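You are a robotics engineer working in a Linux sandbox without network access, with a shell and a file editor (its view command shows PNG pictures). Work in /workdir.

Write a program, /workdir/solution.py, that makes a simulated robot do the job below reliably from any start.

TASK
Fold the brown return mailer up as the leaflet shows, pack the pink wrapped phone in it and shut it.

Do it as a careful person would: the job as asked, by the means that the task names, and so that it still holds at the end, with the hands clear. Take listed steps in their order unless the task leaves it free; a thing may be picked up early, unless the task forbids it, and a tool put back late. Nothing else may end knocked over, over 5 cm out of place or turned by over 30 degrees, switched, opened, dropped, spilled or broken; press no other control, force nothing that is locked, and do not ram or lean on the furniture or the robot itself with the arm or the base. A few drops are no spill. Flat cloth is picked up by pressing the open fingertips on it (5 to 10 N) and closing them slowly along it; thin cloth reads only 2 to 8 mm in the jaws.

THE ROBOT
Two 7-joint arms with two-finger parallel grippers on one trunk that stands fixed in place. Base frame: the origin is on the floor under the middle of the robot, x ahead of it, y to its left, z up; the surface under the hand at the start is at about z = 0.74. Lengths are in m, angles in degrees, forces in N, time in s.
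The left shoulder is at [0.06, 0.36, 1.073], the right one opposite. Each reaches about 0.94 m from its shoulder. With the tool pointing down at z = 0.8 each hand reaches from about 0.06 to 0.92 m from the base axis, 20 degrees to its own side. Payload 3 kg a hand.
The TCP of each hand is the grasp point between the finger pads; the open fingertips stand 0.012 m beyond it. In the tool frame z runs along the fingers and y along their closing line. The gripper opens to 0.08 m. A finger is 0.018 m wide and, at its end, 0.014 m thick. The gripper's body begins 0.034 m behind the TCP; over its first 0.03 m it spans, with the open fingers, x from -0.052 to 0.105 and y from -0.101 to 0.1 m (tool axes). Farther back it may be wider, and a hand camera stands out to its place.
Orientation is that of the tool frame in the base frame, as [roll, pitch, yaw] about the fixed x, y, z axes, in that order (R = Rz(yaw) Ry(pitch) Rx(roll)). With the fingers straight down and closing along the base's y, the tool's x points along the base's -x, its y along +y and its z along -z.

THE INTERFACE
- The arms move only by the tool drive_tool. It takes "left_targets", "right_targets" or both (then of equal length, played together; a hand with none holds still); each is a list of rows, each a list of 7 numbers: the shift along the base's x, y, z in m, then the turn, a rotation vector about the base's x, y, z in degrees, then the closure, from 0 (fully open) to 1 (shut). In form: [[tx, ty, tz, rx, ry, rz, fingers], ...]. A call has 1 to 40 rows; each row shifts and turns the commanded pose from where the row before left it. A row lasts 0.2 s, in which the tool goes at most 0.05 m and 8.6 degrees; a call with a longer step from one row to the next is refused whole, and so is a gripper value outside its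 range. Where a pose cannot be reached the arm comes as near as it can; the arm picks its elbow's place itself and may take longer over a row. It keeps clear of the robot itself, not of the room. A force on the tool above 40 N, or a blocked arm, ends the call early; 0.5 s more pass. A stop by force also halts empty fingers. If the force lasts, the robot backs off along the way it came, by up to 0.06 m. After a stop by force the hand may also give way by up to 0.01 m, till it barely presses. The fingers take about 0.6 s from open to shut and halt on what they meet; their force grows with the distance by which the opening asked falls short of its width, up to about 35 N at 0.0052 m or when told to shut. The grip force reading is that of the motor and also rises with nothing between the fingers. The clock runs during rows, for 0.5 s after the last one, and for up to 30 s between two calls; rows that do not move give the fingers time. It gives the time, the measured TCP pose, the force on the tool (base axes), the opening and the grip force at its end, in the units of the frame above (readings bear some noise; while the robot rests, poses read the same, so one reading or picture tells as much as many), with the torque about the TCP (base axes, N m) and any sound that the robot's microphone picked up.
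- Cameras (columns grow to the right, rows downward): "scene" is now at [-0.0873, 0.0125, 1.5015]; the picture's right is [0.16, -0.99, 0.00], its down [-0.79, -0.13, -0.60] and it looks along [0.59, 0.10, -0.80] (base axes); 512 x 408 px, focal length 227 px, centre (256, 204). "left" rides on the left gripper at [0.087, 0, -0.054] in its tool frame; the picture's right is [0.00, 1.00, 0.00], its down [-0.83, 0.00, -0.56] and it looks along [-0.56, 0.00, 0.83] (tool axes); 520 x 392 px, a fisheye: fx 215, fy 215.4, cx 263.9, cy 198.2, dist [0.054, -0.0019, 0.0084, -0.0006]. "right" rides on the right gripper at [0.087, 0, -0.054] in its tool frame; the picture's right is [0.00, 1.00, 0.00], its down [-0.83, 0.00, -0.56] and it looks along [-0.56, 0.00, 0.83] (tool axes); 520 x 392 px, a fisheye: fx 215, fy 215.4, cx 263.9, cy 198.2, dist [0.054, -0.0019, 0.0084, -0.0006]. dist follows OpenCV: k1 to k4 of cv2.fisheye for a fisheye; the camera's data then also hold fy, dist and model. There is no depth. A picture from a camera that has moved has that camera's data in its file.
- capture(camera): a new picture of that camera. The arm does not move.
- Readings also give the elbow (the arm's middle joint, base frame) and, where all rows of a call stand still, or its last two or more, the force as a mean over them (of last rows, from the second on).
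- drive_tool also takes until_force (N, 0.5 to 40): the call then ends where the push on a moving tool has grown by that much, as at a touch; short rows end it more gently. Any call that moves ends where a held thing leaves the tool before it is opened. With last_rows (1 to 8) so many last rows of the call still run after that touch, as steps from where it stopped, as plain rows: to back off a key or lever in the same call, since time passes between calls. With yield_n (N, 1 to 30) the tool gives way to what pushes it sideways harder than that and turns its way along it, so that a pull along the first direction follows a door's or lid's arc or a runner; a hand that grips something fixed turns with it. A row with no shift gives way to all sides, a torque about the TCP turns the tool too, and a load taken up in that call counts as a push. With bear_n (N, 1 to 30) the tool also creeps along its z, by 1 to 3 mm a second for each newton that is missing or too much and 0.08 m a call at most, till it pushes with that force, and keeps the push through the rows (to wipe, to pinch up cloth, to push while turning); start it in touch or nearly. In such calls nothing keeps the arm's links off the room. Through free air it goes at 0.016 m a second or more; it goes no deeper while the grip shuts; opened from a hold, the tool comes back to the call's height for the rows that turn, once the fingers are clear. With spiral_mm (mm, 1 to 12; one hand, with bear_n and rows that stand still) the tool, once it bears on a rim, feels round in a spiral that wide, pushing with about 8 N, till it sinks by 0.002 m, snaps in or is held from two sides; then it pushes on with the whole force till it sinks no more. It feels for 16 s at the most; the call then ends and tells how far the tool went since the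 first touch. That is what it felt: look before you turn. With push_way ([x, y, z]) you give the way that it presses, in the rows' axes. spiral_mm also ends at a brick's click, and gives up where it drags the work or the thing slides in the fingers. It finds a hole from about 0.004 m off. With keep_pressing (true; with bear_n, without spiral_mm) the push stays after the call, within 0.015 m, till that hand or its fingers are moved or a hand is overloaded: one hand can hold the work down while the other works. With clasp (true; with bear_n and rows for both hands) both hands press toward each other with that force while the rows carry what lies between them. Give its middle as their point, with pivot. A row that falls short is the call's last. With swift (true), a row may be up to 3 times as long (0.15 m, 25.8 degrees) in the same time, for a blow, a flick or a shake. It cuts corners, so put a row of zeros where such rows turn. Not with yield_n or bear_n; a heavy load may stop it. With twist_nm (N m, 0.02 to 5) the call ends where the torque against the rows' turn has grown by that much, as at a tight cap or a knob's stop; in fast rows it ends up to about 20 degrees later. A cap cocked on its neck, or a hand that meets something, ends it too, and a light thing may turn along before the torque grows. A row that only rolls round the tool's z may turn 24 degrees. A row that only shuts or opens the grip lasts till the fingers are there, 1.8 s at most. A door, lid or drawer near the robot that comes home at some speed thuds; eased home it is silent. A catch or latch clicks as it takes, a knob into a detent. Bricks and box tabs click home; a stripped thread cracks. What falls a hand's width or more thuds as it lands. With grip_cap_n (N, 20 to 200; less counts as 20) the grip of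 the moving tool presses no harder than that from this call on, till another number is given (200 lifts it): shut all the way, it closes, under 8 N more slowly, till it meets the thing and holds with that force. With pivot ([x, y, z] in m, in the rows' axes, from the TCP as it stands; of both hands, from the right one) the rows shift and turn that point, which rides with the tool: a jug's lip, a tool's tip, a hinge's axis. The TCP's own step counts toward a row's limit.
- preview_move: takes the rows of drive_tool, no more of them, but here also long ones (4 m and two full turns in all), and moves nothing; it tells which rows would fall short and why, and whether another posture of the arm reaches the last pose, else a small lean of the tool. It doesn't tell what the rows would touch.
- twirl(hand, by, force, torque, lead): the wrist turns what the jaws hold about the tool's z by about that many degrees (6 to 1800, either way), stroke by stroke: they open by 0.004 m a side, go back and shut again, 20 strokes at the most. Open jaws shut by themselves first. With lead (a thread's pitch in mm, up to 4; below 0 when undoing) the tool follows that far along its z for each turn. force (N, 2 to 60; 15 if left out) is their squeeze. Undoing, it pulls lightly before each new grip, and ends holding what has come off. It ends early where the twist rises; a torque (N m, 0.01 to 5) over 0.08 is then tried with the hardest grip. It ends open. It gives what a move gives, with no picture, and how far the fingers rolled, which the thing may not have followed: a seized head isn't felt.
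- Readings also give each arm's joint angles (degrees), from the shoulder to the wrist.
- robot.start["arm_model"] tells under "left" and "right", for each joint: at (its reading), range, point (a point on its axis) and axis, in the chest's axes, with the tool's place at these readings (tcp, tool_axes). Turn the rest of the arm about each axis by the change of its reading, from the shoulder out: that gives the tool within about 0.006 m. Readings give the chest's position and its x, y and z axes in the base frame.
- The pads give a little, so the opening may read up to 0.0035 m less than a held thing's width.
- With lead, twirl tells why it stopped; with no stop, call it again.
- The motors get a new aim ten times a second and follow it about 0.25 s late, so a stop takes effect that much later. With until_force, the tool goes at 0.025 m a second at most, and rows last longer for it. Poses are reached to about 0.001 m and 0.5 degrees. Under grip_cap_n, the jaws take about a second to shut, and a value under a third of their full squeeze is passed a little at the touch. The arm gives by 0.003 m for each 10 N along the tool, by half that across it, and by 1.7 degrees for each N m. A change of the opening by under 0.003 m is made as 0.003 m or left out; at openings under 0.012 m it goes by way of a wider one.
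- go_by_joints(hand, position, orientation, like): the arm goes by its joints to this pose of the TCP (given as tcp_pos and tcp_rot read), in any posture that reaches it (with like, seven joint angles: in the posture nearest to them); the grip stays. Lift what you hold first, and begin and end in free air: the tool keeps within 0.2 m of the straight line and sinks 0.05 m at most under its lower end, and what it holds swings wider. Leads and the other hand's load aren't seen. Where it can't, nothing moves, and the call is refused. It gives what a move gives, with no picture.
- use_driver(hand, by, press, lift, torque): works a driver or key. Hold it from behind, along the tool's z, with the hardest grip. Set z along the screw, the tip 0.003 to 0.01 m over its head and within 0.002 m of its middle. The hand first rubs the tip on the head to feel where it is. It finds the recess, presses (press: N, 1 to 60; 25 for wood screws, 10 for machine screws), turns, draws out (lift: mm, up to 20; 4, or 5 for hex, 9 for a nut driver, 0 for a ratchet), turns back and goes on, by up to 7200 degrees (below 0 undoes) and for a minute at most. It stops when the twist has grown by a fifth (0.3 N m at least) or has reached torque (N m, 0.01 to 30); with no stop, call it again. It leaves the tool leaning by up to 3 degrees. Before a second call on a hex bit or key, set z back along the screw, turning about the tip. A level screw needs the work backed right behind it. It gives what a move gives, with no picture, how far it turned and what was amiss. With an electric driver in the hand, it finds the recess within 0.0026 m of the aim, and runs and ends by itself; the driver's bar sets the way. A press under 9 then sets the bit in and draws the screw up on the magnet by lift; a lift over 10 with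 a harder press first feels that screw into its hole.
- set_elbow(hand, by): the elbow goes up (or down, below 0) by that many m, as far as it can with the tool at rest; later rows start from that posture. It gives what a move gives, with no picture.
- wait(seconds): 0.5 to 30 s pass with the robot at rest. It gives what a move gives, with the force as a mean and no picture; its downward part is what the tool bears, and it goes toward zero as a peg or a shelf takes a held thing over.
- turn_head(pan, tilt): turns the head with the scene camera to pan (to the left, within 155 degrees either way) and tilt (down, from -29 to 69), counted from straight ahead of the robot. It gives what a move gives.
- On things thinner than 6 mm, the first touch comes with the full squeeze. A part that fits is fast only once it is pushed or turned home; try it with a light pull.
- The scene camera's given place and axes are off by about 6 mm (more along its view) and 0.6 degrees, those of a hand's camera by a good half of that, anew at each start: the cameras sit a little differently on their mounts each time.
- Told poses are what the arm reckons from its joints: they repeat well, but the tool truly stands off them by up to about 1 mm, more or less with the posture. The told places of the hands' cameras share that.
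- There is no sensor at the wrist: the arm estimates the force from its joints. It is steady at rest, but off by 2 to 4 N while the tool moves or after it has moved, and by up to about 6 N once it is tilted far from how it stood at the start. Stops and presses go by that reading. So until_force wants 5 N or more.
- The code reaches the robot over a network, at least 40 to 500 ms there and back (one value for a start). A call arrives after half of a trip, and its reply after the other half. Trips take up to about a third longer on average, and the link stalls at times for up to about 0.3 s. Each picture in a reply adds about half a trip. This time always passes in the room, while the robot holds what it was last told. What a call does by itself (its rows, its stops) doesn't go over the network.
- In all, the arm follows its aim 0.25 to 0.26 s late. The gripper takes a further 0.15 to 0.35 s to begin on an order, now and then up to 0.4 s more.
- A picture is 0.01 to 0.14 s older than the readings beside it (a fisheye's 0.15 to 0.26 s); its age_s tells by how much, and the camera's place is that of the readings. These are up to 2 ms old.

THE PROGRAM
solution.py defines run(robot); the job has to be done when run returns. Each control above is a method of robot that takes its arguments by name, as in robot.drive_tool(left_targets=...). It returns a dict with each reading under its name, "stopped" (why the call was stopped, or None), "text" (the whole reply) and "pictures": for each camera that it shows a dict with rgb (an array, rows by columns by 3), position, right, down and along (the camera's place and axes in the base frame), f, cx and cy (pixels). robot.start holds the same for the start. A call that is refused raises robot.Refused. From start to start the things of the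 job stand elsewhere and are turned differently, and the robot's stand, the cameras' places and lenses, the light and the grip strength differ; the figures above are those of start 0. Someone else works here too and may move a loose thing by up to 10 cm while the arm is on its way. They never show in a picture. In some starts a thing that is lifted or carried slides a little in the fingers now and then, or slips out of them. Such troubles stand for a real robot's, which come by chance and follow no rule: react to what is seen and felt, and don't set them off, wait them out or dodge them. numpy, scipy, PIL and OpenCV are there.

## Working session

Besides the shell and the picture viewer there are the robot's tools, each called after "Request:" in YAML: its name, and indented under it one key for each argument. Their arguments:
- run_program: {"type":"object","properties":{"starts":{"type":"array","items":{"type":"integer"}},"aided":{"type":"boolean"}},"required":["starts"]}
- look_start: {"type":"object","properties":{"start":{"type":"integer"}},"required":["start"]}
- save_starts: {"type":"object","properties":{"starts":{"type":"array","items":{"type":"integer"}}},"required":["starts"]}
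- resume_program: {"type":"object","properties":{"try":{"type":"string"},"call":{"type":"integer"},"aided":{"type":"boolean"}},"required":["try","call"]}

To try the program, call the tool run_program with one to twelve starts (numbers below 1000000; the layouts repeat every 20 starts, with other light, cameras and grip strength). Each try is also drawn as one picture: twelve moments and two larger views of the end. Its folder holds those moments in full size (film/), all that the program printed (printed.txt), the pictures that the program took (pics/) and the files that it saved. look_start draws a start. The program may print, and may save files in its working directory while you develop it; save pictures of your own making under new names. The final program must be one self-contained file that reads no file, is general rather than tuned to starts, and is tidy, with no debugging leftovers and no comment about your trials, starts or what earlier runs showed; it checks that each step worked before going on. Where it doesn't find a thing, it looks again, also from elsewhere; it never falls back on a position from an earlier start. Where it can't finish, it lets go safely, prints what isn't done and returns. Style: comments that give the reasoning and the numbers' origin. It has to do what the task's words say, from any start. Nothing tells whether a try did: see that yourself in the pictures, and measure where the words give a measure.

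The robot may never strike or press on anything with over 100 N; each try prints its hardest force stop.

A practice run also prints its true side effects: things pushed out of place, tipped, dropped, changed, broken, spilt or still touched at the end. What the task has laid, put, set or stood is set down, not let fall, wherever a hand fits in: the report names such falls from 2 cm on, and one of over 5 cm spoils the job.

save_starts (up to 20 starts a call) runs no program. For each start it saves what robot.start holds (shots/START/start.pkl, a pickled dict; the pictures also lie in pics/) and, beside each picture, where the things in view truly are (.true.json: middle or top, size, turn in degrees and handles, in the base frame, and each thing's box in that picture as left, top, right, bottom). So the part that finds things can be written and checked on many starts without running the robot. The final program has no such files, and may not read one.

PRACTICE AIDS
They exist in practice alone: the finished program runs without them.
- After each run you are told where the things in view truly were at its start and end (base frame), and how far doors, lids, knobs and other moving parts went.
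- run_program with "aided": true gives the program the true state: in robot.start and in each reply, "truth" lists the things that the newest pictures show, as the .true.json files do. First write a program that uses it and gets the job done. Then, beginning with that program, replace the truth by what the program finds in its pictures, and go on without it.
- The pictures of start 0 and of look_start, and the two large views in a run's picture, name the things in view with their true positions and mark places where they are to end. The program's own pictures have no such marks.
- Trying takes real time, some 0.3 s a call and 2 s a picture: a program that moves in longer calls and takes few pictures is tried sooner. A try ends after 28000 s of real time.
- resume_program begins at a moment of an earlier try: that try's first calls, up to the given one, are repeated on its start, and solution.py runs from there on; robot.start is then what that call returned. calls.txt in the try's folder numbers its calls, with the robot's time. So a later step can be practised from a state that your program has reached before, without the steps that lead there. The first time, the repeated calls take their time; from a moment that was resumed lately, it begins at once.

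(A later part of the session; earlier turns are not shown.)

View /workdir/runs/111_start60/film.png

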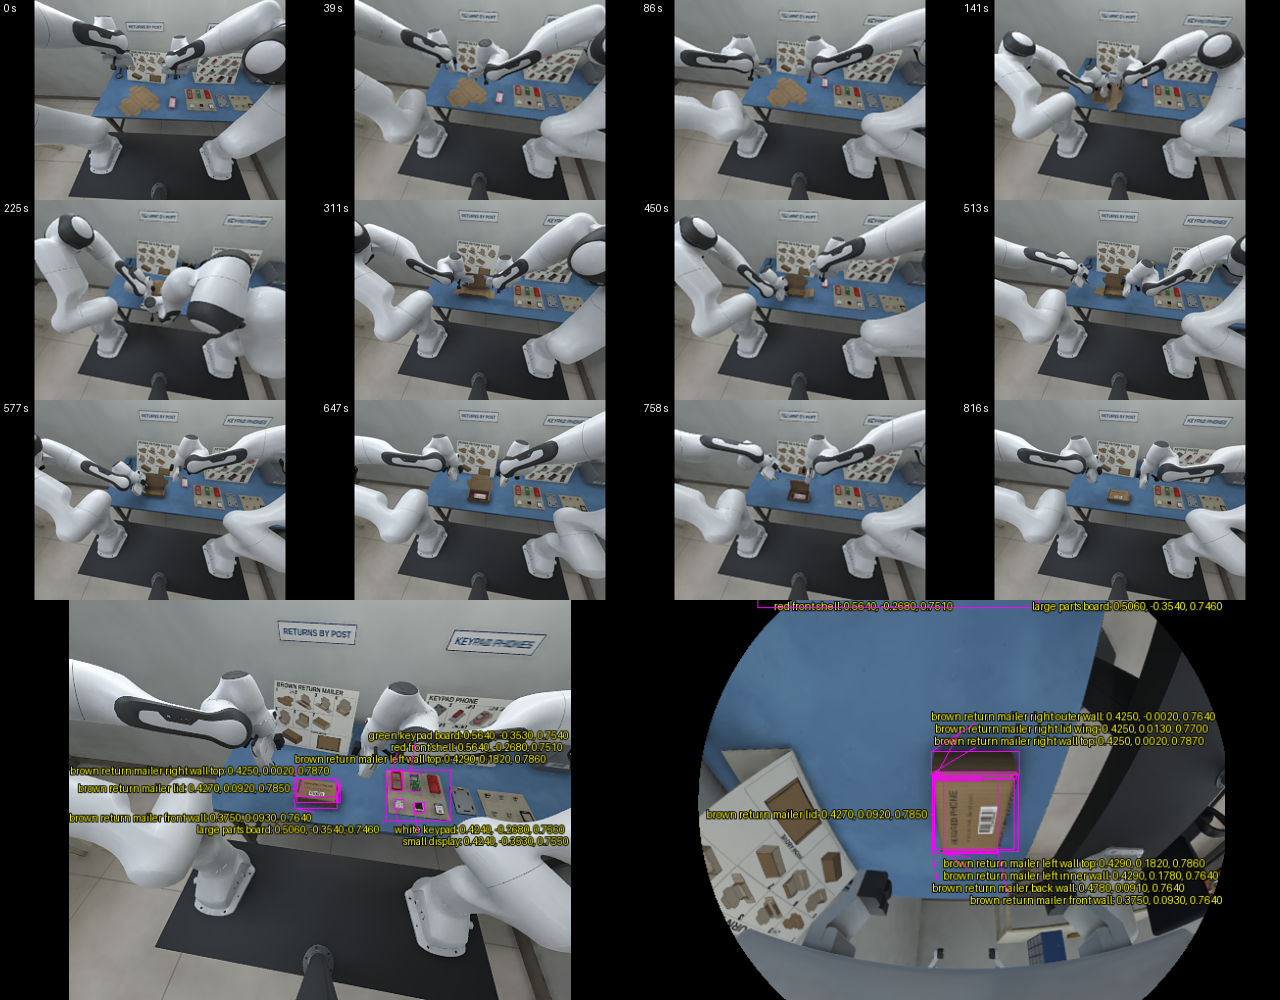

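Request:
run_program:
  starts: [101,102,103,104,105,106,108]

```text
start 101: the program ran to its end; ended at 861 s after 503 calls; force stops 0; side effects: none; picture: runs/112_start101/film.png
truly, at the start (base frame, m): brown return mailer middle [0.461, 0.094, 0.741], turned 118.0 degrees; pink wrapped phone middle [0.529, -0.228, 0.751], turned 158.0 degrees; brown return mailer inside top [0.458, 0.092, 0.743], turned 118.0 degrees; red front shell middle [0.564, -0.368, 0.751], turned -90.0 degrees; brown return mailer right front ear middle [0.472, 0.227, 0.741], turned to -0.0 degrees (shut 90.0, open 0.0); green keypad board middle [0.564, -0.453, 0.754], turned -90.0 degrees; brown return mailer front wall middle [0.526, 0.129, 0.741], turned to 0.0 degrees (shut 90.0, open 0.0); leaflet middle [0.807, 0.046, 0.873], turned -95.0 degrees; brown return mailer left inner wall middle [0.541, -0.053, 0.741], turned to 0.0 degrees (shut 90.0, open 0.0); white keypad middle [0.424, -0.368, 0.756], turned -90.0 degrees; magnifying glass middle [0.86, 0.41, 0.749], turned -173.0 degrees; brown return mailer left wall top middle [0.529, -0.031, 0.741], turned to -0.0 degrees (shut 90.0, open 0.0); large parts board middle [0.507, -0.453, 0.746], turned -90.0 degrees; tape dispenser middle [0.91, -0.28, 0.776], turned -98.0 degrees; brown return mailer right outer wall middle [0.406, 0.196, 0.741], turned to -0.0 degrees (shut 90.0, open 0.0); brown return mailer right wall top middle [0.393, 0.219, 0.741], turned to 0.0 degrees (shut 90.0, open 0.0)
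truly, at the end (base frame, m): brown return mailer inside top [0.431, 0.088, 0.743], turned -90.0 degrees; brown return mailer right wall top middle [0.427, -0.002, 0.787], turned to 88.8 degrees (shut 90.0, open 0.0); brown return mailer left wall top middle [0.427, 0.178, 0.787], turned to 89.9 degrees (shut 90.0, open 0.0); brown return mailer right outer wall middle [0.427, -0.005, 0.764], turned to 89.4 degrees (shut 90.0, open 0.0); brown return mailer right lid wing middle [0.427, 0.01, 0.769], turned to 103.3 degrees (shut 90.0, open 0.0); brown return mailer right inner wall middle [0.427, 0.002, 0.765], turned to 90.3 degrees (shut 90.0, open 0.0); brown return mailer left outer wall middle [0.427, 0.182, 0.764], turned to 89.4 degrees (shut 90.0, open 0.0); brown return mailer left lid wing middle [0.427, 0.167, 0.769], turned to 103.3 degrees (shut 90.0, open 0.0); brown return mailer left inner wall middle [0.427, 0.175, 0.765], turned to 89.2 degrees (shut 90.0, open 0.0); brown return mailer lid middle [0.428, 0.088, 0.784], turned to 91.1 degrees (shut 90.0, open 0.0); brown return mailer back wall middle [0.478, 0.088, 0.764], turned to 91.5 degrees (shut 90.0, open 0.0); brown return mailer front wall middle [0.375, 0.088, 0.764], turned to 89.0 degrees (shut 90.0, open 0.0); white keypad middle [0.424, -0.368, 0.756], turned -90.0 degrees; red front shell middle [0.564, -0.368, 0.751], turned -90.0 degrees; leaflet middle [0.807, 0.046, 0.873], turned -95.0 degrees; small display middle [0.424, -0.453, 0.755], turned -90.0 degrees
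truly, parts that move: brown return mailer right front ear turns from 90 (shut) to 0 (open) degrees: -0 at the start, -27.9 to 169.5 on the way, 89.4 at the end; brown return mailer front wall turns from 90 (shut) to 0 (open) degrees: 0 at the start, 0 to 146.4 on the way, 89 at the end; brown return mailer left inner wall turns from 90 (shut) to 0 (open) degrees: 0 at the start, 0 to 106 on the way, 89.2 at the end; brown return mailer left wall top turns from 90 (shut) to 0 (open) degrees: -0 at the start, -0.1 to 99.3 on the way, 89.9 at the end; brown return mailer right outer wall turns from 90 (shut) to 0 (open) degrees: -0 at the start, -0 to 90.6 on the way, 89.4 at the end; brown return mailer right wall top turns from 90 (shut) to 0 (open) degrees: 0 at the start, 0 to 99 on the way, 88.8 at the end; brown return mailer right inner wall turns from 90 (shut) to 0 (open) degrees: 0 at the start, 0 to 105.2 on the way, 90.3 at the end; brown return mailer right back ear turns from 90 (shut) to 0 (open) degrees: 0 at the start, -25.3 to 161.6 on the way, 89.4 at the end
The mailer is folded, with the phone in it, and shut.

start 102: the program ran to its end; ended at 965 s after 512 calls; force stops 0; side effects: none; picture: runs/112_start102/film.png
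truly, at the start (base frame, m): brown return mailer middle [0.411, 0.102, 0.741], turned -28.0 degrees; pink wrapped phone middle [0.456, -0.1, 0.751], turned 1.0 degrees; brown return mailer inside top [0.413, 0.105, 0.743], turned -28.0 degrees; brown return mailer lid middle [0.48, 0.231, 0.741], turned to -0.0 degrees (shut 90.0, open 0.0); brown return mailer tuck flap middle [0.512, 0.291, 0.741], turned to -0.0 degrees (shut 90.0, open 0.0); brown return mailer right lid wing middle [0.567, 0.186, 0.741], turned to 0.0 degrees (shut 90.0, open 0.0); brown return mailer back wall middle [0.446, 0.167, 0.741], turned to -0.0 degrees (shut 90.0, open 0.0); brown return mailer left lid wing middle [0.394, 0.278, 0.741], turned to 0.0 degrees (shut 90.0, open 0.0); brown return mailer right back ear middle [0.544, 0.113, 0.741], turned to 0.0 degrees (shut 90.0, open 0.0); leaflet middle [0.726, 0.158, 0.873], turned -99.0 degrees; brown return mailer left back ear middle [0.347, 0.218, 0.741], turned to 0.0 degrees (shut 90.0, open 0.0); brown return mailer right outer wall middle [0.513, 0.047, 0.741], turned to -0.0 degrees (shut 90.0, open 0.0); brown return mailer right wall top middle [0.536, 0.035, 0.741], turned to 0.0 degrees (shut 90.0, open 0.0); brown return mailer left outer wall middle [0.309, 0.156, 0.741], turned to -0.0 degrees (shut 90.0, open 0.0); brown return mailer right inner wall middle [0.558, 0.023, 0.741], turned to 0.0 degrees (shut 90.0, open 0.0); brown return mailer left wall top middle [0.286, 0.168, 0.741], turned to 0.0 degrees (shut 90.0, open 0.0)
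truly, at the end (base frame, m): brown return mailer inside top [0.358, 0.069, 0.743], turned -90.0 degrees; brown return mailer right wall top middle [0.354, -0.021, 0.786], turned to 92.5 degrees (shut 90.0, open 0.0); brown return mailer left wall top middle [0.354, 0.16, 0.786], turned to 91.3 degrees (shut 90.0, open 0.0); brown return mailer right outer wall middle [0.354, -0.024, 0.764], turned to 89.4 degrees (shut 90.0, open 0.0); brown return mailer left outer wall middle [0.354, 0.163, 0.764], turned to 89.4 degrees (shut 90.0, open 0.0); brown return mailer right lid wing middle [0.353, -0.009, 0.769], turned to 103.3 degrees (shut 90.0, open 0.0); brown return mailer left lid wing middle [0.354, 0.148, 0.769], turned to 103.3 degrees (shut 90.0, open 0.0); brown return mailer right inner wall middle [0.354, -0.017, 0.764], turned to 86.6 degrees (shut 90.0, open 0.0); brown return mailer left inner wall middle [0.354, 0.156, 0.765], turned to 87.8 degrees (shut 90.0, open 0.0); brown return mailer lid middle [0.354, 0.069, 0.784], turned to 91.1 degrees (shut 90.0, open 0.0); brown return mailer back wall middle [0.405, 0.069, 0.764], turned to 91.5 degrees (shut 90.0, open 0.0); brown return mailer front wall middle [0.302, 0.069, 0.764], turned to 89.0 degrees (shut 90.0, open 0.0); white keypad middle [0.324, -0.318, 0.756], turned -90.0 degrees; red front shell middle [0.464, -0.318, 0.751], turned -90.0 degrees; leaflet middle [0.726, 0.158, 0.873], turned -99.0 degrees; green keypad board middle [0.464, -0.403, 0.754], turned -90.0 degrees
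truly, parts that move: brown return mailer lid turns from 90 (shut) to 0 (open) degrees: -0 at the start, -64.8 to 91.1 on the way, 91.1 at the end; brown return mailer tuck flap turns from 90 (shut) to 0 (open) degrees: -0 at the start, -0.8 to 120.1 on the way, 88.3 at the end; brown return mailer right lid wing turns from 90 (shut) to 0 (open) degrees: 0 at the start, -0.2 to 172 on the way, 103.3 at the end; brown return mailer back wall turns from 90 (shut) to 0 (open) degrees: -0 at the start, -0 to 146.4 on the way, 91.5 at the end; brown return mailer left lid wing turns from 90 (shut) to 0 (open) degrees: 0 at the start, -0.5 to 172 on the way, 103.3 at the end; brown return mailer right back ear turns from 90 (shut) to 0 (open) degrees: 0 at the start, -24.6 to 165.2 on the way, 89.4 at the end; brown return mailer left back ear turns from 90 (shut) to 0 (open) degrees: 0 at the start, -24.6 to 161.3 on the way, 89.4 at the end; brown return mailer right outer wall turns from 90 (shut) to 0 (open) degrees: -0 at the start, -0 to 90.6 on the way, 89.4 at the end
Trying again to pack the phone: a finger has come down on the phone
The mailer is folded, with the phone in it, and shut.

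start 103: the program ran to its end; ended at 826 s after 501 calls; force stops 0; side effects: none; picture: runs/112_start103/film.png
truly, at the start (base frame, m): brown return mailer middle [0.469, 0.141, 0.741], turned -39.0 degrees; pink wrapped phone middle [0.502, -0.094, 0.751], turned 8.0 degrees; brown return mailer inside top [0.472, 0.144, 0.743], turned -39.0 degrees; red front shell middle [0.564, -0.218, 0.751], turned -90.0 degrees; brown return mailer left lid wing middle [0.488, 0.317, 0.741], turned to 0.0 degrees (shut 90.0, open 0.0); brown return mailer tuck flap middle [0.606, 0.307, 0.741], turned to -0.0 degrees (shut 90.0, open 0.0); green keypad board middle [0.564, -0.303, 0.754], turned -90.0 degrees; brown return mailer lid middle [0.562, 0.254, 0.741], turned to -0.0 degrees (shut 90.0, open 0.0); brown return mailer left back ear middle [0.429, 0.268, 0.741], turned to 0.0 degrees (shut 90.0, open 0.0); brown return mailer back wall middle [0.516, 0.198, 0.741], turned to -0.0 degrees (shut 90.0, open 0.0); large parts board middle [0.506, -0.304, 0.746], turned -90.0 degrees; red back shell middle [0.564, -0.388, 0.758], turned -90.0 degrees; tape dispenser middle [0.91, -0.13, 0.776], turned -98.0 degrees; brown return mailer left outer wall middle [0.38, 0.214, 0.741], turned to -0.0 degrees (shut 90.0, open 0.0); brown return mailer left wall top middle [0.36, 0.23, 0.741], turned to 0.0 degrees (shut 90.0, open 0.0); brown return mailer left inner wall middle [0.34, 0.246, 0.741], turned to 0.0 degrees (shut 90.0, open 0.0)
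truly, at the end (base frame, m): brown return mailer right wall top middle [0.431, 0.029, 0.786], turned to 92.3 degrees (shut 90.0, open 0.0); brown return mailer left wall top middle [0.43, 0.209, 0.786], turned to 91.9 degrees (shut 90.0, open 0.0); brown return mailer left outer wall middle [0.43, 0.212, 0.764], turned to 89.4 degrees (shut 90.0, open 0.0); brown return mailer right outer wall middle [0.431, 0.025, 0.764], turned to 89.4 degrees (shut 90.0, open 0.0); brown return mailer right lid wing middle [0.431, 0.04, 0.769], turned to 103.3 degrees (shut 90.0, open 0.0); brown return mailer left lid wing middle [0.429, 0.197, 0.769], turned to 103.3 degrees (shut 90.0, open 0.0); brown return mailer right inner wall middle [0.431, 0.032, 0.765], turned to 86.8 degrees (shut 90.0, open 0.0); brown return mailer left inner wall middle [0.43, 0.205, 0.765], turned to 87.2 degrees (shut 90.0, open 0.0); brown return mailer lid middle [0.431, 0.119, 0.785], turned to 90.7 degrees (shut 90.0, open 0.0); brown return mailer back wall middle [0.481, 0.119, 0.764], turned to 91.5 degrees (shut 90.0, open 0.0); brown return mailer front wall middle [0.379, 0.118, 0.764], turned to 89.0 degrees (shut 90.0, open 0.0); white keypad middle [0.424, -0.218, 0.756], turned -90.0 degrees; red front shell middle [0.564, -0.218, 0.751], turned -90.0 degrees; small display middle [0.424, -0.303, 0.755], turned -90.0 degrees; large parts board middle [0.506, -0.304, 0.746], turned -90.0 degrees; green keypad board middle [0.564, -0.303, 0.754], turned -90.0 degrees
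truly, parts that move: brown return mailer left lid wing turns from 90 (shut) to 0 (open) degrees: 0 at the start, -0.5 to 172 on the way, 103.3 at the end; brown return mailer tuck flap turns from 90 (shut) to 0 (open) degrees: -0 at the start, -0.3 to 119.1 on the way, 88.7 at the end; brown return mailer lid turns from 90 (shut) to 0 (open) degrees: -0 at the start, -62.8 to 90.7 on the way, 90.7 at the end; brown return mailer left back ear turns from 90 (shut) to 0 (open) degrees: 0 at the start, -27.8 to 162.8 on the way, 89.4 at the end; brown return mailer back wall turns from 90 (shut) to 0 (open) degrees: -0 at the start, -0 to 147.9 on the way, 91.5 at the end; brown return mailer left outer wall turns from 90 (shut) to 0 (open) degrees: -0 at the start, -0.8 to 90.6 on the way, 89.4 at the end; brown return mailer left wall top turns from 90 (shut) to 0 (open) degrees: 0 at the start, -0.2 to 99.4 on the way, 91.9 at the end; brown return mailer left inner wall turns from 90 (shut) to 0 (open) degrees: 0 at the start, 0 to 110.4 on the way, 87.2 at the end
The mailer is folded, with the phone in it, and shut.

start 104: the program ran to its end; ended at 898 s after 481 calls; force stops 0; side effects: none; picture: runs/112_start104/film.png
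truly, at the start (base frame, m): brown return mailer middle [0.565, 0.133, 0.741], turned 35.0 degrees; pink wrapped phone middle [0.482, -0.133, 0.751], turned 158.0 degrees; brown return mailer inside top [0.563, 0.136, 0.743], turned 35.0 degrees; brown return mailer right lid wing middle [0.559, 0.311, 0.741], turned to 0.0 degrees (shut 90.0, open 0.0); brown return mailer right back ear middle [0.614, 0.257, 0.741], turned to 0.0 degrees (shut 90.0, open 0.0); brown return mailer tuck flap middle [0.441, 0.309, 0.741], turned to -0.0 degrees (shut 90.0, open 0.0); brown return mailer lid middle [0.481, 0.253, 0.741], turned to -0.0 degrees (shut 90.0, open 0.0); red front shell middle [0.564, -0.268, 0.751], turned -90.0 degrees; white keypad middle [0.424, -0.268, 0.756], turned -90.0 degrees; brown return mailer back wall middle [0.522, 0.194, 0.741], turned to -0.0 degrees (shut 90.0, open 0.0); brown return mailer right wall top middle [0.681, 0.215, 0.741], turned to 0.0 degrees (shut 90.0, open 0.0); brown return mailer right inner wall middle [0.701, 0.229, 0.741], turned to 0.0 degrees (shut 90.0, open 0.0); brown return mailer right outer wall middle [0.66, 0.2, 0.741], turned to -0.0 degrees (shut 90.0, open 0.0); brown return mailer left front ear middle [0.515, 0.009, 0.741], turned to -0.0 degrees (shut 90.0, open 0.0); brown return mailer left inner wall middle [0.429, 0.037, 0.741], turned to 0.0 degrees (shut 90.0, open 0.0); brown return mailer left wall top middle [0.449, 0.051, 0.741], turned to 0.0 degrees (shut 90.0, open 0.0)
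truly, at the end (base frame, m): brown return mailer right wall top middle [0.422, 0.001, 0.787], turned to 88.5 degrees (shut 90.0, open 0.0); brown return mailer left wall top middle [0.422, 0.182, 0.787], turned to 90.2 degrees (shut 90.0, open 0.0); brown return mailer right outer wall middle [0.422, -0.002, 0.764], turned to 89.4 degrees (shut 90.0, open 0.0); brown return mailer right lid wing middle [0.421, 0.013, 0.77], turned to 103.3 degrees (shut 90.0, open 0.0); brown return mailer left outer wall middle [0.422, 0.185, 0.764], turned to 89.4 degrees (shut 90.0, open 0.0); brown return mailer left lid wing middle [0.421, 0.17, 0.77], turned to 103.3 degrees (shut 90.0, open 0.0); brown return mailer right inner wall middle [0.422, 0.005, 0.765], turned to 90.6 degrees (shut 90.0, open 0.0); brown return mailer left inner wall middle [0.422, 0.178, 0.765], turned to 88.8 degrees (shut 90.0, open 0.0); brown return mailer lid middle [0.422, 0.092, 0.785], turned to 89.7 degrees (shut 90.0, open 0.0); brown return mailer back wall middle [0.473, 0.092, 0.764], turned to 91.5 degrees (shut 90.0, open 0.0); brown return mailer front wall middle [0.37, 0.091, 0.764], turned to 88.9 degrees (shut 90.0, open 0.0); white keypad middle [0.424, -0.268, 0.756], turned -90.0 degrees; red front shell middle [0.564, -0.268, 0.751], turned -90.0 degrees; small display middle [0.424, -0.353, 0.755], turned -90.0 degrees; large parts board middle [0.507, -0.353, 0.746], turned -90.0 degrees; green keypad board middle [0.564, -0.353, 0.754], turned -90.0 degrees
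truly, parts that move: brown return mailer right lid wing turns from 90 (shut) to 0 (open) degrees: 0 at the start, 0 to 172 on the way, 103.3 at the end; brown return mailer right back ear turns from 90 (shut) to 0 (open) degrees: 0 at the start, -26.3 to 159.3 on the way, 89.4 at the end; brown return mailer tuck flap turns from 90 (shut) to 0 (open) degrees: -0 at the start, -0.7 to 117.1 on the way, 89.7 at the end; brown return mailer lid turns from 90 (shut) to 0 (open) degrees: -0 at the start, -61.7 to 89.7 on the way, 89.7 at the end; brown return mailer back wall turns from 90 (shut) to 0 (open) degrees: -0 at the start, -0 to 147 on the way, 91.5 at the end; brown return mailer right wall top turns from 90 (shut) to 0 (open) degrees: 0 at the start, 0 to 98.8 on the way, 88.5 at the end; brown return mailer right inner wall turns from 90 (shut) to 0 (open) degrees: 0 at the start, 0 to 110.5 on the way, 90.6 at the end; brown return mailer right outer wall turns from 90 (shut) to 0 (open) degrees: -0 at the start, -0 to 90.6 on the way, 89.4 at the end
The mailer is folded, with the phone in it, and shut.

start 105: the program ran to its end; ended at 901 s after 508 calls; force stops 0; side effects: none; picture: runs/112_start105/film.png
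truly, at the start (base frame, m): brown return mailer middle [0.392, 0.106, 0.741], turned -113.0 degrees; pink wrapped phone middle [0.368, -0.133, 0.751], turned 164.0 degrees; brown return mailer inside top [0.395, 0.105, 0.743], turned -113.0 degrees; brown return mailer left back ear middle [0.502, 0.181, 0.741], turned to 0.0 degrees (shut 90.0, open 0.0); brown return mailer left inner wall middle [0.456, 0.26, 0.741], turned to 0.0 degrees (shut 90.0, open 0.0); brown return mailer left wall top middle [0.447, 0.237, 0.741], turned to 0.0 degrees (shut 90.0, open 0.0); brown return mailer left lid wing middle [0.566, 0.139, 0.741], turned to 0.0 degrees (shut 90.0, open 0.0); brown return mailer left outer wall middle [0.437, 0.213, 0.741], turned to -0.0 degrees (shut 90.0, open 0.0); brown return mailer left front ear middle [0.368, 0.237, 0.741], turned to -0.0 degrees (shut 90.0, open 0.0); brown return mailer back wall middle [0.46, 0.077, 0.741], turned to -0.0 degrees (shut 90.0, open 0.0); brown return mailer lid middle [0.527, 0.05, 0.741], turned to -0.0 degrees (shut 90.0, open 0.0); leaflet middle [0.772, 0.071, 0.873], turned -77.0 degrees; brown return mailer tuck flap middle [0.59, 0.023, 0.741], turned to -0.0 degrees (shut 90.0, open 0.0); brown return mailer front wall middle [0.324, 0.135, 0.741], turned to 0.0 degrees (shut 90.0, open 0.0); magnifying glass middle [0.81, 0.41, 0.749], turned -173.0 degrees; brown return mailer right lid wing middle [0.491, -0.041, 0.741], turned to 0.0 degrees (shut 90.0, open 0.0)
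truly, at the end (base frame, m): brown return mailer left wall top middle [0.427, 0.184, 0.787], turned to 90.5 degrees (shut 90.0, open 0.0); brown return mailer right wall top middle [0.427, 0.004, 0.787], turned to 89.1 degrees (shut 90.0, open 0.0); brown return mailer left outer wall middle [0.427, 0.188, 0.764], turned to 89.4 degrees (shut 90.0, open 0.0); brown return mailer left lid wing middle [0.427, 0.173, 0.769], turned to 103.3 degrees (shut 90.0, open 0.0); brown return mailer left inner wall middle [0.427, 0.181, 0.765], turned to 88.6 degrees (shut 90.0, open 0.0); brown return mailer right outer wall middle [0.427, 0.001, 0.764], turned to 89.4 degrees (shut 90.0, open 0.0); brown return mailer right lid wing middle [0.426, 0.016, 0.769], turned to 103.3 degrees (shut 90.0, open 0.0); brown return mailer right inner wall middle [0.427, 0.008, 0.765], turned to 90.0 degrees (shut 90.0, open 0.0); brown return mailer lid middle [0.427, 0.094, 0.784], turned to 91.1 degrees (shut 90.0, open 0.0); brown return mailer back wall middle [0.478, 0.094, 0.764], turned to 91.6 degrees (shut 90.0, open 0.0); brown return mailer front wall middle [0.375, 0.094, 0.764], turned to 89.0 degrees (shut 90.0, open 0.0); white keypad middle [0.374, -0.368, 0.756], turned -90.0 degrees; red front shell middle [0.514, -0.368, 0.751], turned -90.0 degrees; leaflet middle [0.772, 0.071, 0.873], turned -77.0 degrees; small display middle [0.374, -0.453, 0.755], turned -90.0 degrees; magnifying glass middle [0.81, 0.41, 0.749], turned -173.0 degrees
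truly, parts that move: brown return mailer left back ear turns from 90 (shut) to 0 (open) degrees: 0 at the start, -27.8 to 164.3 on the way, 89.4 at the end; brown return mailer left inner wall turns from 90 (shut) to 0 (open) degrees: 0 at the start, 0 to 110.4 on the way, 88.6 at the end; brown return mailer left wall top turns from 90 (shut) to 0 (open) degrees: 0 at the start, -0.2 to 99.3 on the way, 90.5 at the end; brown return mailer left lid wing turns from 90 (shut) to 0 (open) degrees: 0 at the start, -0.5 to 172 on the way, 103.3 at the end; brown return mailer left outer wall turns from 90 (shut) to 0 (open) degrees: -0 at the start, -0.7 to 90.6 on the way, 89.4 at the end; brown return mailer left front ear turns from 90 (shut) to 0 (open) degrees: -0 at the start, -26.1 to 168 on the way, 89.4 at the end; brown return mailer back wall turns from 90 (shut) to 0 (open) degrees: -0 at the start, -0 to 148 on the way, 91.6 at the end; brown return mailer lid turns from 90 (shut) to 0 (open) degrees: -0 at the start, -64.8 to 91.1 on the way, 91.1 at the end
The mailer is folded, with the phone in it, and shut.

start 106: the program ran to its end; ended at 908 s after 499 calls; force stops 0; side effects: none; picture: runs/112_start106/film.png
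truly, at the start (base frame, m): brown return mailer middle [0.395, 0.112, 0.741], turned -115.0 degrees; pink wrapped phone middle [0.407, -0.13, 0.751], turned 29.0 degrees; brown return mailer inside top [0.399, 0.11, 0.743], turned -115.0 degrees; brown return mailer left inner wall middle [0.465, 0.263, 0.741], turned to 0.0 degrees (shut 90.0, open 0.0); red front shell middle [0.464, -0.268, 0.751], turned -90.0 degrees; brown return mailer right lid wing middle [0.489, -0.039, 0.741], turned to 0.0 degrees (shut 90.0, open 0.0); brown return mailer left wall top middle [0.454, 0.241, 0.741], turned to 0.0 degrees (shut 90.0, open 0.0); brown return mailer tuck flap middle [0.591, 0.022, 0.741], turned to -0.0 degrees (shut 90.0, open 0.0); tape dispenser middle [0.81, -0.18, 0.776], turned -98.0 degrees; brown return mailer left outer wall middle [0.444, 0.217, 0.741], turned to -0.0 degrees (shut 90.0, open 0.0); brown return mailer left back ear middle [0.508, 0.183, 0.741], turned to 0.0 degrees (shut 90.0, open 0.0); leaflet middle [0.776, 0.213, 0.873], turned -90.0 degrees; brown return mailer left front ear middle [0.376, 0.244, 0.741], turned to -0.0 degrees (shut 90.0, open 0.0); brown return mailer lid middle [0.528, 0.051, 0.741], turned to -0.0 degrees (shut 90.0, open 0.0); green keypad board middle [0.464, -0.353, 0.754], turned -90.0 degrees; brown return mailer left lid wing middle [0.57, 0.139, 0.741], turned to 0.0 degrees (shut 90.0, open 0.0)
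truly, at the end (base frame, m): brown return mailer right wall top middle [0.427, 0.0, 0.787], turned to 89.0 degrees (shut 90.0, open 0.0); brown return mailer left wall top middle [0.428, 0.18, 0.786], turned to 90.8 degrees (shut 90.0, open 0.0); brown return mailer right outer wall middle [0.427, -0.003, 0.764], turned to 89.4 degrees (shut 90.0, open 0.0); brown return mailer right lid wing middle [0.426, 0.012, 0.77], turned to 103.3 degrees (shut 90.0, open 0.0); brown return mailer left outer wall middle [0.428, 0.184, 0.764], turned to 89.4 degrees (shut 90.0, open 0.0); brown return mailer left lid wing middle [0.427, 0.169, 0.77], turned to 103.3 degrees (shut 90.0, open 0.0); brown return mailer right inner wall middle [0.427, 0.004, 0.765], turned to 90.1 degrees (shut 90.0, open 0.0); brown return mailer left inner wall middle [0.428, 0.177, 0.765], turned to 88.3 degrees (shut 90.0, open 0.0); brown return mailer lid middle [0.428, 0.09, 0.785], turned to 90.0 degrees (shut 90.0, open 0.0); brown return mailer back wall middle [0.478, 0.09, 0.764], turned to 91.6 degrees (shut 90.0, open 0.0); brown return mailer front wall middle [0.375, 0.091, 0.764], turned to 88.9 degrees (shut 90.0, open 0.0); red front shell middle [0.464, -0.268, 0.751], turned -90.0 degrees; white keypad middle [0.324, -0.268, 0.756], turned -90.0 degrees; green keypad board middle [0.464, -0.353, 0.754], turned -90.0 degrees; large parts board middle [0.407, -0.353, 0.746], turned -90.0 degrees; leaflet middle [0.776, 0.213, 0.873], turned -90.0 degrees
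truly, parts that move: brown return mailer left inner wall turns from 90 (shut) to 0 (open) degrees: 0 at the start, 0 to 107.9 on the way, 88.3 at the end; brown return mailer right lid wing turns from 90 (shut) to 0 (open) degrees: 0 at the start, -0.2 to 172 on the way, 103.3 at the end; brown return mailer left wall top turns from 90 (shut) to 0 (open) degrees: 0 at the start, -0.2 to 99.3 on the way, 90.8 at the end; brown return mailer tuck flap turns from 90 (shut) to 0 (open) degrees: -0 at the start, -0.5 to 119.2 on the way, 89.4 at the end; brown return mailer left outer wall turns from 90 (shut) to 0 (open) degrees: -0 at the start, -0.8 to 90.5 on the way, 89.4 at the end; brown return mailer left back ear turns from 90 (shut) to 0 (open) degrees: 0 at the start, -27 to 162.5 on the way, 89.4 at the end; brown return mailer left front ear turns from 90 (shut) to 0 (open) degrees: -0 at the start, -27.9 to 170.3 on the way, 89.4 at the end; brown return mailer lid turns from 90 (shut) to 0 (open) degrees: -0 at the start, -62.8 to 90 on the way, 90 at the end
The mailer is folded, with the phone in it, and shut.

start 108: the program ran to its end; ended at 863 s after 489 calls; force stops 0; side effects: none; picture: runs/112_start108/film.png
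truly, at the start (base frame, m): brown return mailer middle [0.449, 0.175, 0.741], turned -54.0 degrees; pink wrapped phone middle [0.614, -0.053, 0.751], turned 10.0 degrees; brown return mailer inside top [0.453, 0.177, 0.743], turned -54.0 degrees; brown return mailer left lid wing middle [0.513, 0.341, 0.741], turned to 0.0 degrees (shut 90.0, open 0.0); brown return mailer left back ear middle [0.443, 0.308, 0.741], turned to 0.0 degrees (shut 90.0, open 0.0); brown return mailer lid middle [0.568, 0.261, 0.741], turned to -0.0 degrees (shut 90.0, open 0.0); brown return mailer tuck flap middle [0.624, 0.3, 0.741], turned to -0.0 degrees (shut 90.0, open 0.0); brown return mailer back wall middle [0.51, 0.218, 0.741], turned to -0.0 degrees (shut 90.0, open 0.0); brown return mailer left outer wall middle [0.382, 0.269, 0.741], turned to -0.0 degrees (shut 90.0, open 0.0); brown return mailer left wall top middle [0.367, 0.29, 0.741], turned to 0.0 degrees (shut 90.0, open 0.0); brown return mailer left inner wall middle [0.352, 0.311, 0.741], turned to 0.0 degrees (shut 90.0, open 0.0); brown return mailer right lid wing middle [0.627, 0.182, 0.741], turned to 0.0 degrees (shut 90.0, open 0.0); brown return mailer right front ear middle [0.456, 0.042, 0.741], turned to -0.0 degrees (shut 90.0, open 0.0); brown return mailer left front ear middle [0.325, 0.223, 0.741], turned to -0.0 degrees (shut 90.0, open 0.0); brown return mailer right back ear middle [0.574, 0.127, 0.741], turned to 0.0 degrees (shut 90.0, open 0.0); brown return mailer front wall middle [0.39, 0.132, 0.741], turned to 0.0 degrees (shut 90.0, open 0.0)
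truly, at the end (base frame, m): brown return mailer right wall top middle [0.425, -0.002, 0.787], turned to 89.0 degrees (shut 90.0, open 0.0); brown return mailer left wall top middle [0.426, 0.179, 0.786], turned to 93.2 degrees (shut 90.0, open 0.0); brown return mailer right outer wall middle [0.425, -0.005, 0.764], turned to 89.4 degrees (shut 90.0, open 0.0); brown return mailer right lid wing middle [0.424, 0.01, 0.77], turned to 103.3 degrees (shut 90.0, open 0.0); brown return mailer left outer wall middle [0.426, 0.182, 0.764], turned to 89.4 degrees (shut 90.0, open 0.0); brown return mailer right inner wall middle [0.425, 0.002, 0.765], turned to 90.1 degrees (shut 90.0, open 0.0); brown return mailer left lid wing middle [0.425, 0.167, 0.77], turned to 103.3 degrees (shut 90.0, open 0.0); brown return mailer left inner wall middle [0.426, 0.175, 0.764], turned to 85.8 degrees (shut 90.0, open 0.0); brown return mailer lid middle [0.426, 0.088, 0.785], turned to 90.1 degrees (shut 90.0, open 0.0); brown return mailer back wall middle [0.476, 0.088, 0.764], turned to 91.5 degrees (shut 90.0, open 0.0); brown return mailer front wall middle [0.373, 0.089, 0.764], turned to 89.0 degrees (shut 90.0, open 0.0); white keypad middle [0.424, -0.268, 0.756], turned -90.0 degrees; red front shell middle [0.564, -0.268, 0.751], turned -90.0 degrees; small display middle [0.424, -0.353, 0.755], turned -90.0 degrees; large parts board middle [0.506, -0.354, 0.746], turned -90.0 degrees; green keypad board middle [0.564, -0.353, 0.754], turned -90.0 degrees
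truly, parts that move: brown return mailer left lid wing turns from 90 (shut) to 0 (open) degrees: 0 at the start, -0.5 to 172 on the way, 103.3 at the end; brown return mailer left back ear turns from 90 (shut) to 0 (open) degrees: 0 at the start, -24.9 to 162.7 on the way, 89.4 at the end; brown return mailer lid turns from 90 (shut) to 0 (open) degrees: -0 at the start, -63.3 to 90.1 on the way, 90.1 at the end; brown return mailer tuck flap turns from 90 (shut) to 0 (open) degrees: -0 at the start, -0.6 to 117.8 on the way, 89.3 at the end; brown return mailer back wall turns from 90 (shut) to 0 (open) degrees: -0 at the start, -0 to 146.5 on the way, 91.5 at the end; brown return mailer left outer wall turns from 90 (shut) to 0 (open) degrees: -0 at the start, -0.8 to 90.5 on the way, 89.4 at the end; brown return mailer left wall top turns from 90 (shut) to 0 (open) degrees: 0 at the start, -0.2 to 99.2 on the way, 93.2 at the end; brown return mailer left inner wall turns from 90 (shut) to 0 (open) degrees: 0 at the start, 0 to 98.8 on the way, 85.8 at the end
The mailer is folded, with the phone in it, and shut.
```

View /workdir/runs/112_start102/film.png

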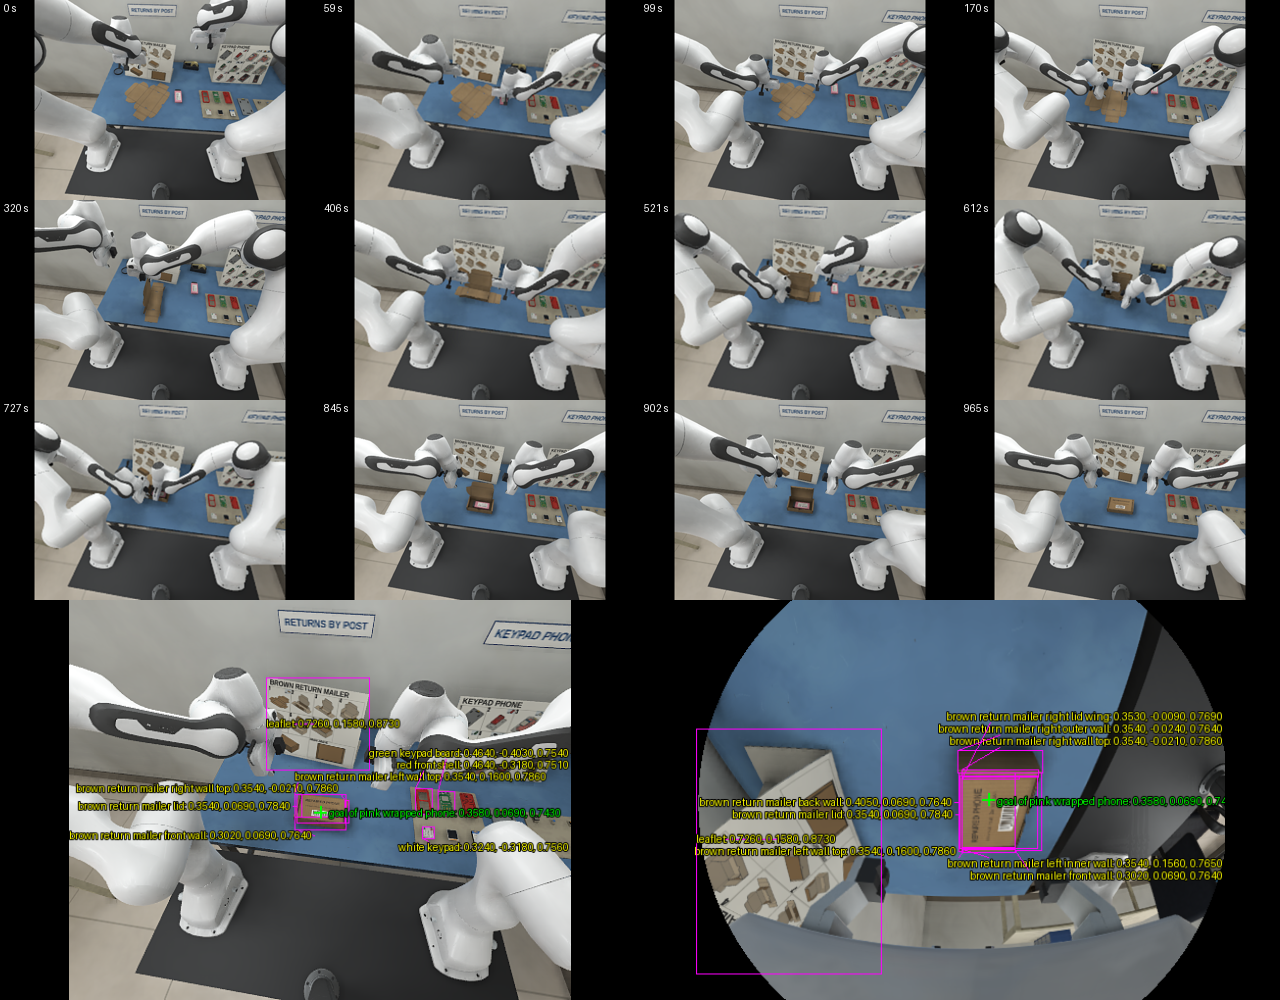

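```bash
cd /workdir && wc -l src/* && grep -n "def " src/70_job.py src/90_run.py && cat src/90_run.py
```

```text
    64 src/00_head.py
   238 src/10_arms.py
   158 src/20_card.py
   324 src/30_sight.py
   227 src/40_poses.py
   263 src/50_table.py
   249 src/60_watch.py
   532 src/70_job.py
     9 src/90_run.py
  2064 total
src/70_job.py:14:def ears_of(side):
src/70_job.py:18:def strips_of(side):
src/70_job.py:23:    def __init__(self, robot):
src/70_job.py:30:    def run(self):
src/70_job.py:49:    def until(self, what, done, step, tries=4, look=True):
src/70_job.py:65:    def let_go(self):
src/70_job.py:82:    def plan(self):
src/70_job.py:89:    def goal(self):
src/70_job.py:93:    def in_place(self):
src/70_job.py:96:    def clear_phone(self, way=()):
src/70_job.py:117:    def pick_phone(self, far=False):
src/70_job.py:149:    def holds_phone(self):
src/70_job.py:152:    def lay_phone(self, way, place):
src/70_job.py:170:    def set_phone_down(self, place):
src/70_job.py:176:    def slide(self):
src/70_job.py:183:        def caging(yaw, gap=1):
src/70_job.py:191:    def turn(self):
src/70_job.py:205:    def lead(self, hand, lift):
src/70_job.py:214:    def prise(self):
src/70_job.py:232:    def raise_front(self):
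src/70_job.py:260:    def raise_back(self):
src/70_job.py:279:    def fold_ears(self, side):
src/70_job.py:313:    def side_done(self, side):
src/70_job.py:316:    def fold_side(self, side):
src/70_job.py:347:    def straighten_back(self, side):
src/70_job.py:354:    def roll_over(self, side):
src/70_job.py:383:    def phone_offset(self):
src/70_job.py:386:    def packed(self):
src/70_job.py:390:    def take_front_wall(self, pose):
src/70_job.py:395:    def pack(self):
src/70_job.py:418:    def centre_phone(self, place, black_end):
src/70_job.py:432:    def bring(self):
src/70_job.py:443:    def wing_done(self, side):
src/70_job.py:447:    def fold_wing(self, side):
src/70_job.py:479:    def fold_tuck(self, side):
src/70_job.py:489:    def shut(self):
src/70_job.py:492:    def close(self):
src/70_job.py:524:    def press_lid(self):
src/90_run.py:1:def run(robot):
def run(robot):
    job = Job(robot)
    try:
        job.run()
    except (Snag, robot.Refused) as snag:
        job.let_go()
        print(f"Not done: could not {job.undone} ({snag}), nor do the steps after it.")
        return
    print("The mailer is folded, with the phone in it, and shut.")
```

```bash
cd /workdir && cat src/00_head.py && sed -n 1,232p src/70_job.py
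```

```text
"""Fold the return mailer as its leaflet shows, pack the phone in it and shut it.

Order of work: slide the flat blank to a free spot, raise the front and back walls, turn the
blank to face the robot, fold the four ears in, roll both side walls over into their slots, lay
the phone in, crease the lid's wings and tuck flap, and shut the lid.

Lengths are in mm, angles in degrees, forces in N. Most poses are given in the box frame: its
origin lies on the table under the middle of the base panel, x runs along the long side, y toward
the lid, z up. Side +1 is the end at +x, side -1 the other.
"""
from contextlib import suppress
from itertools import zip_longest
from typing import NamedTuple

import cv2
import numpy as np
from scipy import ndimage
from scipy.optimize import least_squares
from scipy.spatial.transform import Rotation

LEFT, RIGHT = "left", "right"
HANDS = (LEFT, RIGHT)
OUTWARD = {LEFT: 1, RIGHT: -1}  # the sign of the base's y on each hand's own side
X, Y, Z = np.eye(3)


class Snag(Exception):
    """A step did not go as it should."""


class OutOfReach(Snag):
    """An arm came only near a pose."""

    def __init__(self, hands):
        super().__init__("a pose is out of reach")
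        self.hands = list(hands)


def sin(degrees):
    return np.sin(np.radians(degrees))


def cos(degrees):
    return np.cos(np.radians(degrees))


def wrap(degrees):
    return (degrees + 180) % 360 - 180


def vec(x, y, z=0.0):
    return np.array([x, y, z], float)


def spin(axis, degrees):
    """The matrix of a turn about a unit axis."""
    return Rotation.from_rotvec(np.asarray(axis, float) * degrees, degrees=True).as_matrix()


def steps(first, last, most):
    """Even values from just after first up to last, no more than most apart."""
    return np.linspace(first, last, max(1, int(np.ceil(abs(last - first) / most))) + 1)[1:]


# ---------------------------------------------------------------------------------------------
# The job
# ---------------------------------------------------------------------------------------------

PRISE_PUSH = 6.0  # so far past the edge that the pinned blank slips a little, which caps the force
# Card springs back: a crease bent to 124 degrees keeps 62, one held at 149 for 15 s keeps 87.
WALL_PRESS = 153  # the arm gives by the rest; a crease stiffens past 135, so that part goes slowly
WALL_HOLD_TIME = 15
WING_HOLD_TIME = 17
PHONE_LIFT = 32  # over the trays, and no higher, in case the phone slips
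PACKED = Phone(vec(0, 0, 2 * HALF_CARD), 0)  # 10 mm off the middle, a wing would land on it


def ears_of(side):
    return [named("front ear", side), named("back ear", side)]


def strips_of(side):
    return [named(part, side) for part in ("outer", "top", "inner")]


class Job(Watch):
    def __init__(self, robot):
        super().__init__(robot)
        self.undone = "find the mailer and the phone"
        self.spots = []  # (needs, origin) of the stretches of work still to come
        self.latched = set()  # the sides whose tab was heard to click
        self.pinched = set()  # the sides whose wing was felt flat on the lid

    def run(self):
        self.until("find the mailer and the phone", lambda: self.spots, self.plan, look=False)
        self.until("slide the blank to a free spot", self.in_place, self.slide, tries=12)
        self.until("raise the front wall", lambda: self.box["front"] > 78, self.raise_front)
        self.until("raise the back wall", lambda: self.box["back"] > 78, self.raise_back)
        self.spots.pop(0)
        self.until("turn the box to face the robot", self.in_place, self.turn)
        for side in SIDES:
            self.until("fold the ears in", lambda: min(self.box[ear] for ear in ears_of(side)) > 72,
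                       lambda: self.fold_ears(side))
        for side in SIDES:
            self.until("roll the side walls over", lambda: self.side_done(side), lambda: self.fold_side(side))
        self.until("pack the phone", self.packed, self.pack, tries=6)
        self.spots.pop(0)
        self.until("bring the box to a spot with room for the lid", self.in_place, self.bring)
        for side in SIDES:
            self.until("fold the lid's wings", lambda: self.wing_done(side), lambda: self.fold_wing(side))
        self.until("shut the lid", self.shut, self.close)

    def until(self, what, done, step, tries=4, look=True):
        """Do a step and look at the result, till it is as it should be."""
        self.undone = what
        for _ in range(tries):
            if done():
                return
            try:
                step()
            except (Snag, self.robot.Refused) as snag:
                print(f"Trying again to {what}: {snag}")
                self.let_go()
            if look:
                self.look()
        if not done():
            raise Snag("it does not work after several tries")

    def let_go(self):
        """Loosen the jaws, draw the fingers straight back and rise, from whatever they were at."""
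        arms = self.arms
        for hand in HANDS:
            for _ in range(2):
                try:
                    arms.resync(hand)
                    if arms.aimed(hand).p[2] < TRAVEL - 5:
                        arms.grip(hand, min(arms.width(hand) + 14, OPEN))
                        back = arms.aimed(hand).backed(55).slow(12)
                        arms.go(hand, [back, back.at_least(TRAVEL).slow(25)])
                    break
                except Snag:
                    continue

    # Getting things into place

    def plan(self):
        self.survey()
        # Where the arms have room on all sides and reach best.
        self.spots = [self.table.best_spot([wall_needs()], vec(450, 110)),
                      self.table.best_spot([side_needs(-90), side_needs(-97)], vec(465, 60)),
                      self.table.best_spot([lid_needs()], vec(430, 90))]

    def goal(self):
        needs, origin = self.spots[0]
        return dict(x=origin[0], y=origin[1], yaw=needs.yaw)

    def in_place(self):
        return apart(self.box, self.goal()) < 15

    def clear_phone(self, way=()):
        """Move the phone if it lies where card or fingers will go, or too far out for an upright
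        hand. Tells whether it did."""
        swept = [BLANK @ spin(Z, yaw).T + vec(x, y) for x, y, yaw in way]
        for needs, origin in self.spots:
            points = needs.points()
            swept.append(points[points[:, 2] < PHONE_HEIGHT + 15] + origin)
        swept = np.vstack(swept)
        gap = self.table.distance_from(swept)[self.table.index(self.phone.outline())].min()
        if gap > 20 and within_easy_reach(self.phone):
            return False
        place = plan_parking(self.table, self.phone, swept)
        held = self.pick_phone(far=True)
        turn = spin(Z, place.yaw - np.degrees(np.arctan2(held.R[1, 0], held.R[0, 0])))
        self.arms.set_frame(0, 0, 0)
        held = held.moved(-self.phone.middle).turned(turn).moved(place.middle)
        self.lay_phone([held.moved(Z * PHONE_LIFT)], held)
        self.phone = place
        self.believe(self.box)
        return True

    def pick_phone(self, far=False):
        """Returns the pose, in the base frame, at which the jaws shut; with far, it may lean."""
        arms = self.arms
        arms.set_frame(0, 0, 0)
        try:
            for _ in range(4):
                grasp = grasping(self.phone, spin(Z, 235) @ X)  # the camera toward the robot or its right
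                self.fly({RIGHT: grasp.moved(Z * 75)})
                seen = find_phone(self.capture([RIGHT]), self.box["z"])
                if seen is None:
                    self.phone = self.seek_phone()
                    continue
                moved = np.linalg.norm(seen.middle - self.phone.middle) + abs(wrap(2 * (seen.yaw - self.phone.yaw))) / 2
                self.phone = seen
                if moved < 10:
                    break
            else:
                raise Snag("the phone does not stay where it was seen")
            if not far and not within_easy_reach(self.phone):
                raise Snag("the phone has been moved far out")
            grasp = grasping(self.phone, grasp.R[:, 0])
            arms.go(RIGHT, [grasp.moved(Z * 25).slow(25), grasp.slow(6)])
            if arms.actual(RIGHT).p[2] > grasp.p[2] + 4:
                raise Snag("a finger has come down on the phone")
            arms.grip(RIGHT, 0)
            if not self.holds_phone():
                raise Snag("the phone is not in the jaws")
            arms.go(RIGHT, [grasp.jaws(0).moved(Z * PHONE_LIFT).slow(10)])
            return grasp.jaws(0)
        finally:
            self.believe(self.box)

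    def holds_phone(self):
        return abs(self.arms.width(RIGHT) - PHONE_WIDTH) < 8

    def lay_phone(self, way, place):
        """Carry the phone that way to its place; if the arm can't, back to where it lay."""
        arms = self.arms
        way = [pose.slow(20) for pose in (arms.aimed(RIGHT), *way)]
        try:
            arms.go(RIGHT, way[1:])
        except Snag:
            if self.holds_phone():
                corners = np.array([pose.p for pose in way])
                off = np.linalg.norm(corners - arms.aimed(RIGHT).p, axis=1)
                passed = np.argmin(off[:-1] + off[1:] - np.linalg.norm(np.diff(corners, axis=0), axis=1))
                arms.go(RIGHT, way[passed::-1])
                self.set_phone_down(way[0].moved(-PHONE_LIFT * Z))
            raise
        if not self.holds_phone():
            raise Snag("the phone has slipped out of the jaws")
        self.set_phone_down(place)

    def set_phone_down(self, place):
        arms = self.arms
        arms.go(RIGHT, [place.moved(Z * 8).slow(10), place.slow(3)])
        arms.grip(RIGHT, PHONE_WIDTH + 7)
        arms.go(RIGHT, [arms.aimed(RIGHT).moved(Z * 50).slow(10)])

    def slide(self):
        """Cage the flat blank between both hands' fingertips, without squeezing it, and slide it."""
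        cage, first_part, way = plan_slide(self.table, self.box, self.spots[0][1])
        if self.clear_phone(way):
            return
        corners = corners_of(cage, self.box["yaw"])

        def caging(yaw, gap=1):
            return {hand: in_corner(corner, yaw, gap) for hand, corner in corners.items()}

        self.approach({hand: pose.moved(Z * 70) for hand, pose in caging(self.box["yaw"], 5).items()})
        self.arms.move({hand: descent(pose) for hand, pose in caging(self.box["yaw"], 5).items()})
        self.carry(caging, first_part, 6, 1.5)
        self.arms.move({hand: [pose.slow(3), pose.moved(Z * 40)] for hand, pose in caging(self.box["yaw"], 5).items()})

    def turn(self):
        """Lead the box by the top of its upright lid."""
        if self.clear_phone():
            return
        top = on_panel(self.box, "tuck", 0, TUCK_DEPTH)
        pinch = Pose(top - 8 * Z, upright(X), 50)
        self.rest([LEFT])
        self.approach({RIGHT: pinch.moved(Z * 45)})
        self.arms.go(RIGHT, [pinch.slow(15)])
        self.arms.grip(RIGHT, 0)
        self.lead(RIGHT, 15)
        self.arms.grip(RIGHT, 50)
        self.arms.go(RIGHT, [self.arms.aimed(RIGHT).moved(Z * 45)])

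    def lead(self, hand, lift):
        """Turn the box and slide it to its spot with the hand that holds it, that end off the table."""
        held, (x, y, yaw) = self.arms.aimed(hand), self.goal().values()
        self.arms.go(hand, [held.moved(Z * lift).slow(5)])
        self.carry(lambda _: {hand: held.moved(Z * lift)}, [(self.box["x"], self.box["y"], yaw), (x, y, yaw)], 10, 6)
        self.arms.go(hand, [held.slow(4)])

    # The front and back walls

    def prise(self):
        """No finger gets under flat card. So the front edge is prised up, about the back crease,
        till that crease keeps a bend that leaves the edge in the air.

        If the edge slips off early, the small bend sets it higher on the pad the second time.
        """
        arms = self.arms
        for _ in range(2):
            arms.go(RIGHT, descent(prising(0, -6), 40))
            slack = arms.width(RIGHT)
            arms.go(RIGHT, [prising(0, 0).slow(3), prising(0, PRISE_PUSH).slow(1.5)]
                    + [prising(angle, PRISE_PUSH) for angle in (0, 1, 3, *range(6, 43, 6))])
            held = arms.width(RIGHT) > slack + 0.7  # the edge pushes the jaws open by 1 to 2 mm
            arms.go(RIGHT, [prising(*at) for at in ((37, PRISE_PUSH), (31, 5.5), (25, 4.5), (20, 3), (17, 0), (17, -12))])
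            if held:
                break
        self.crept(3.5 * Y)

    def raise_front(self):
```

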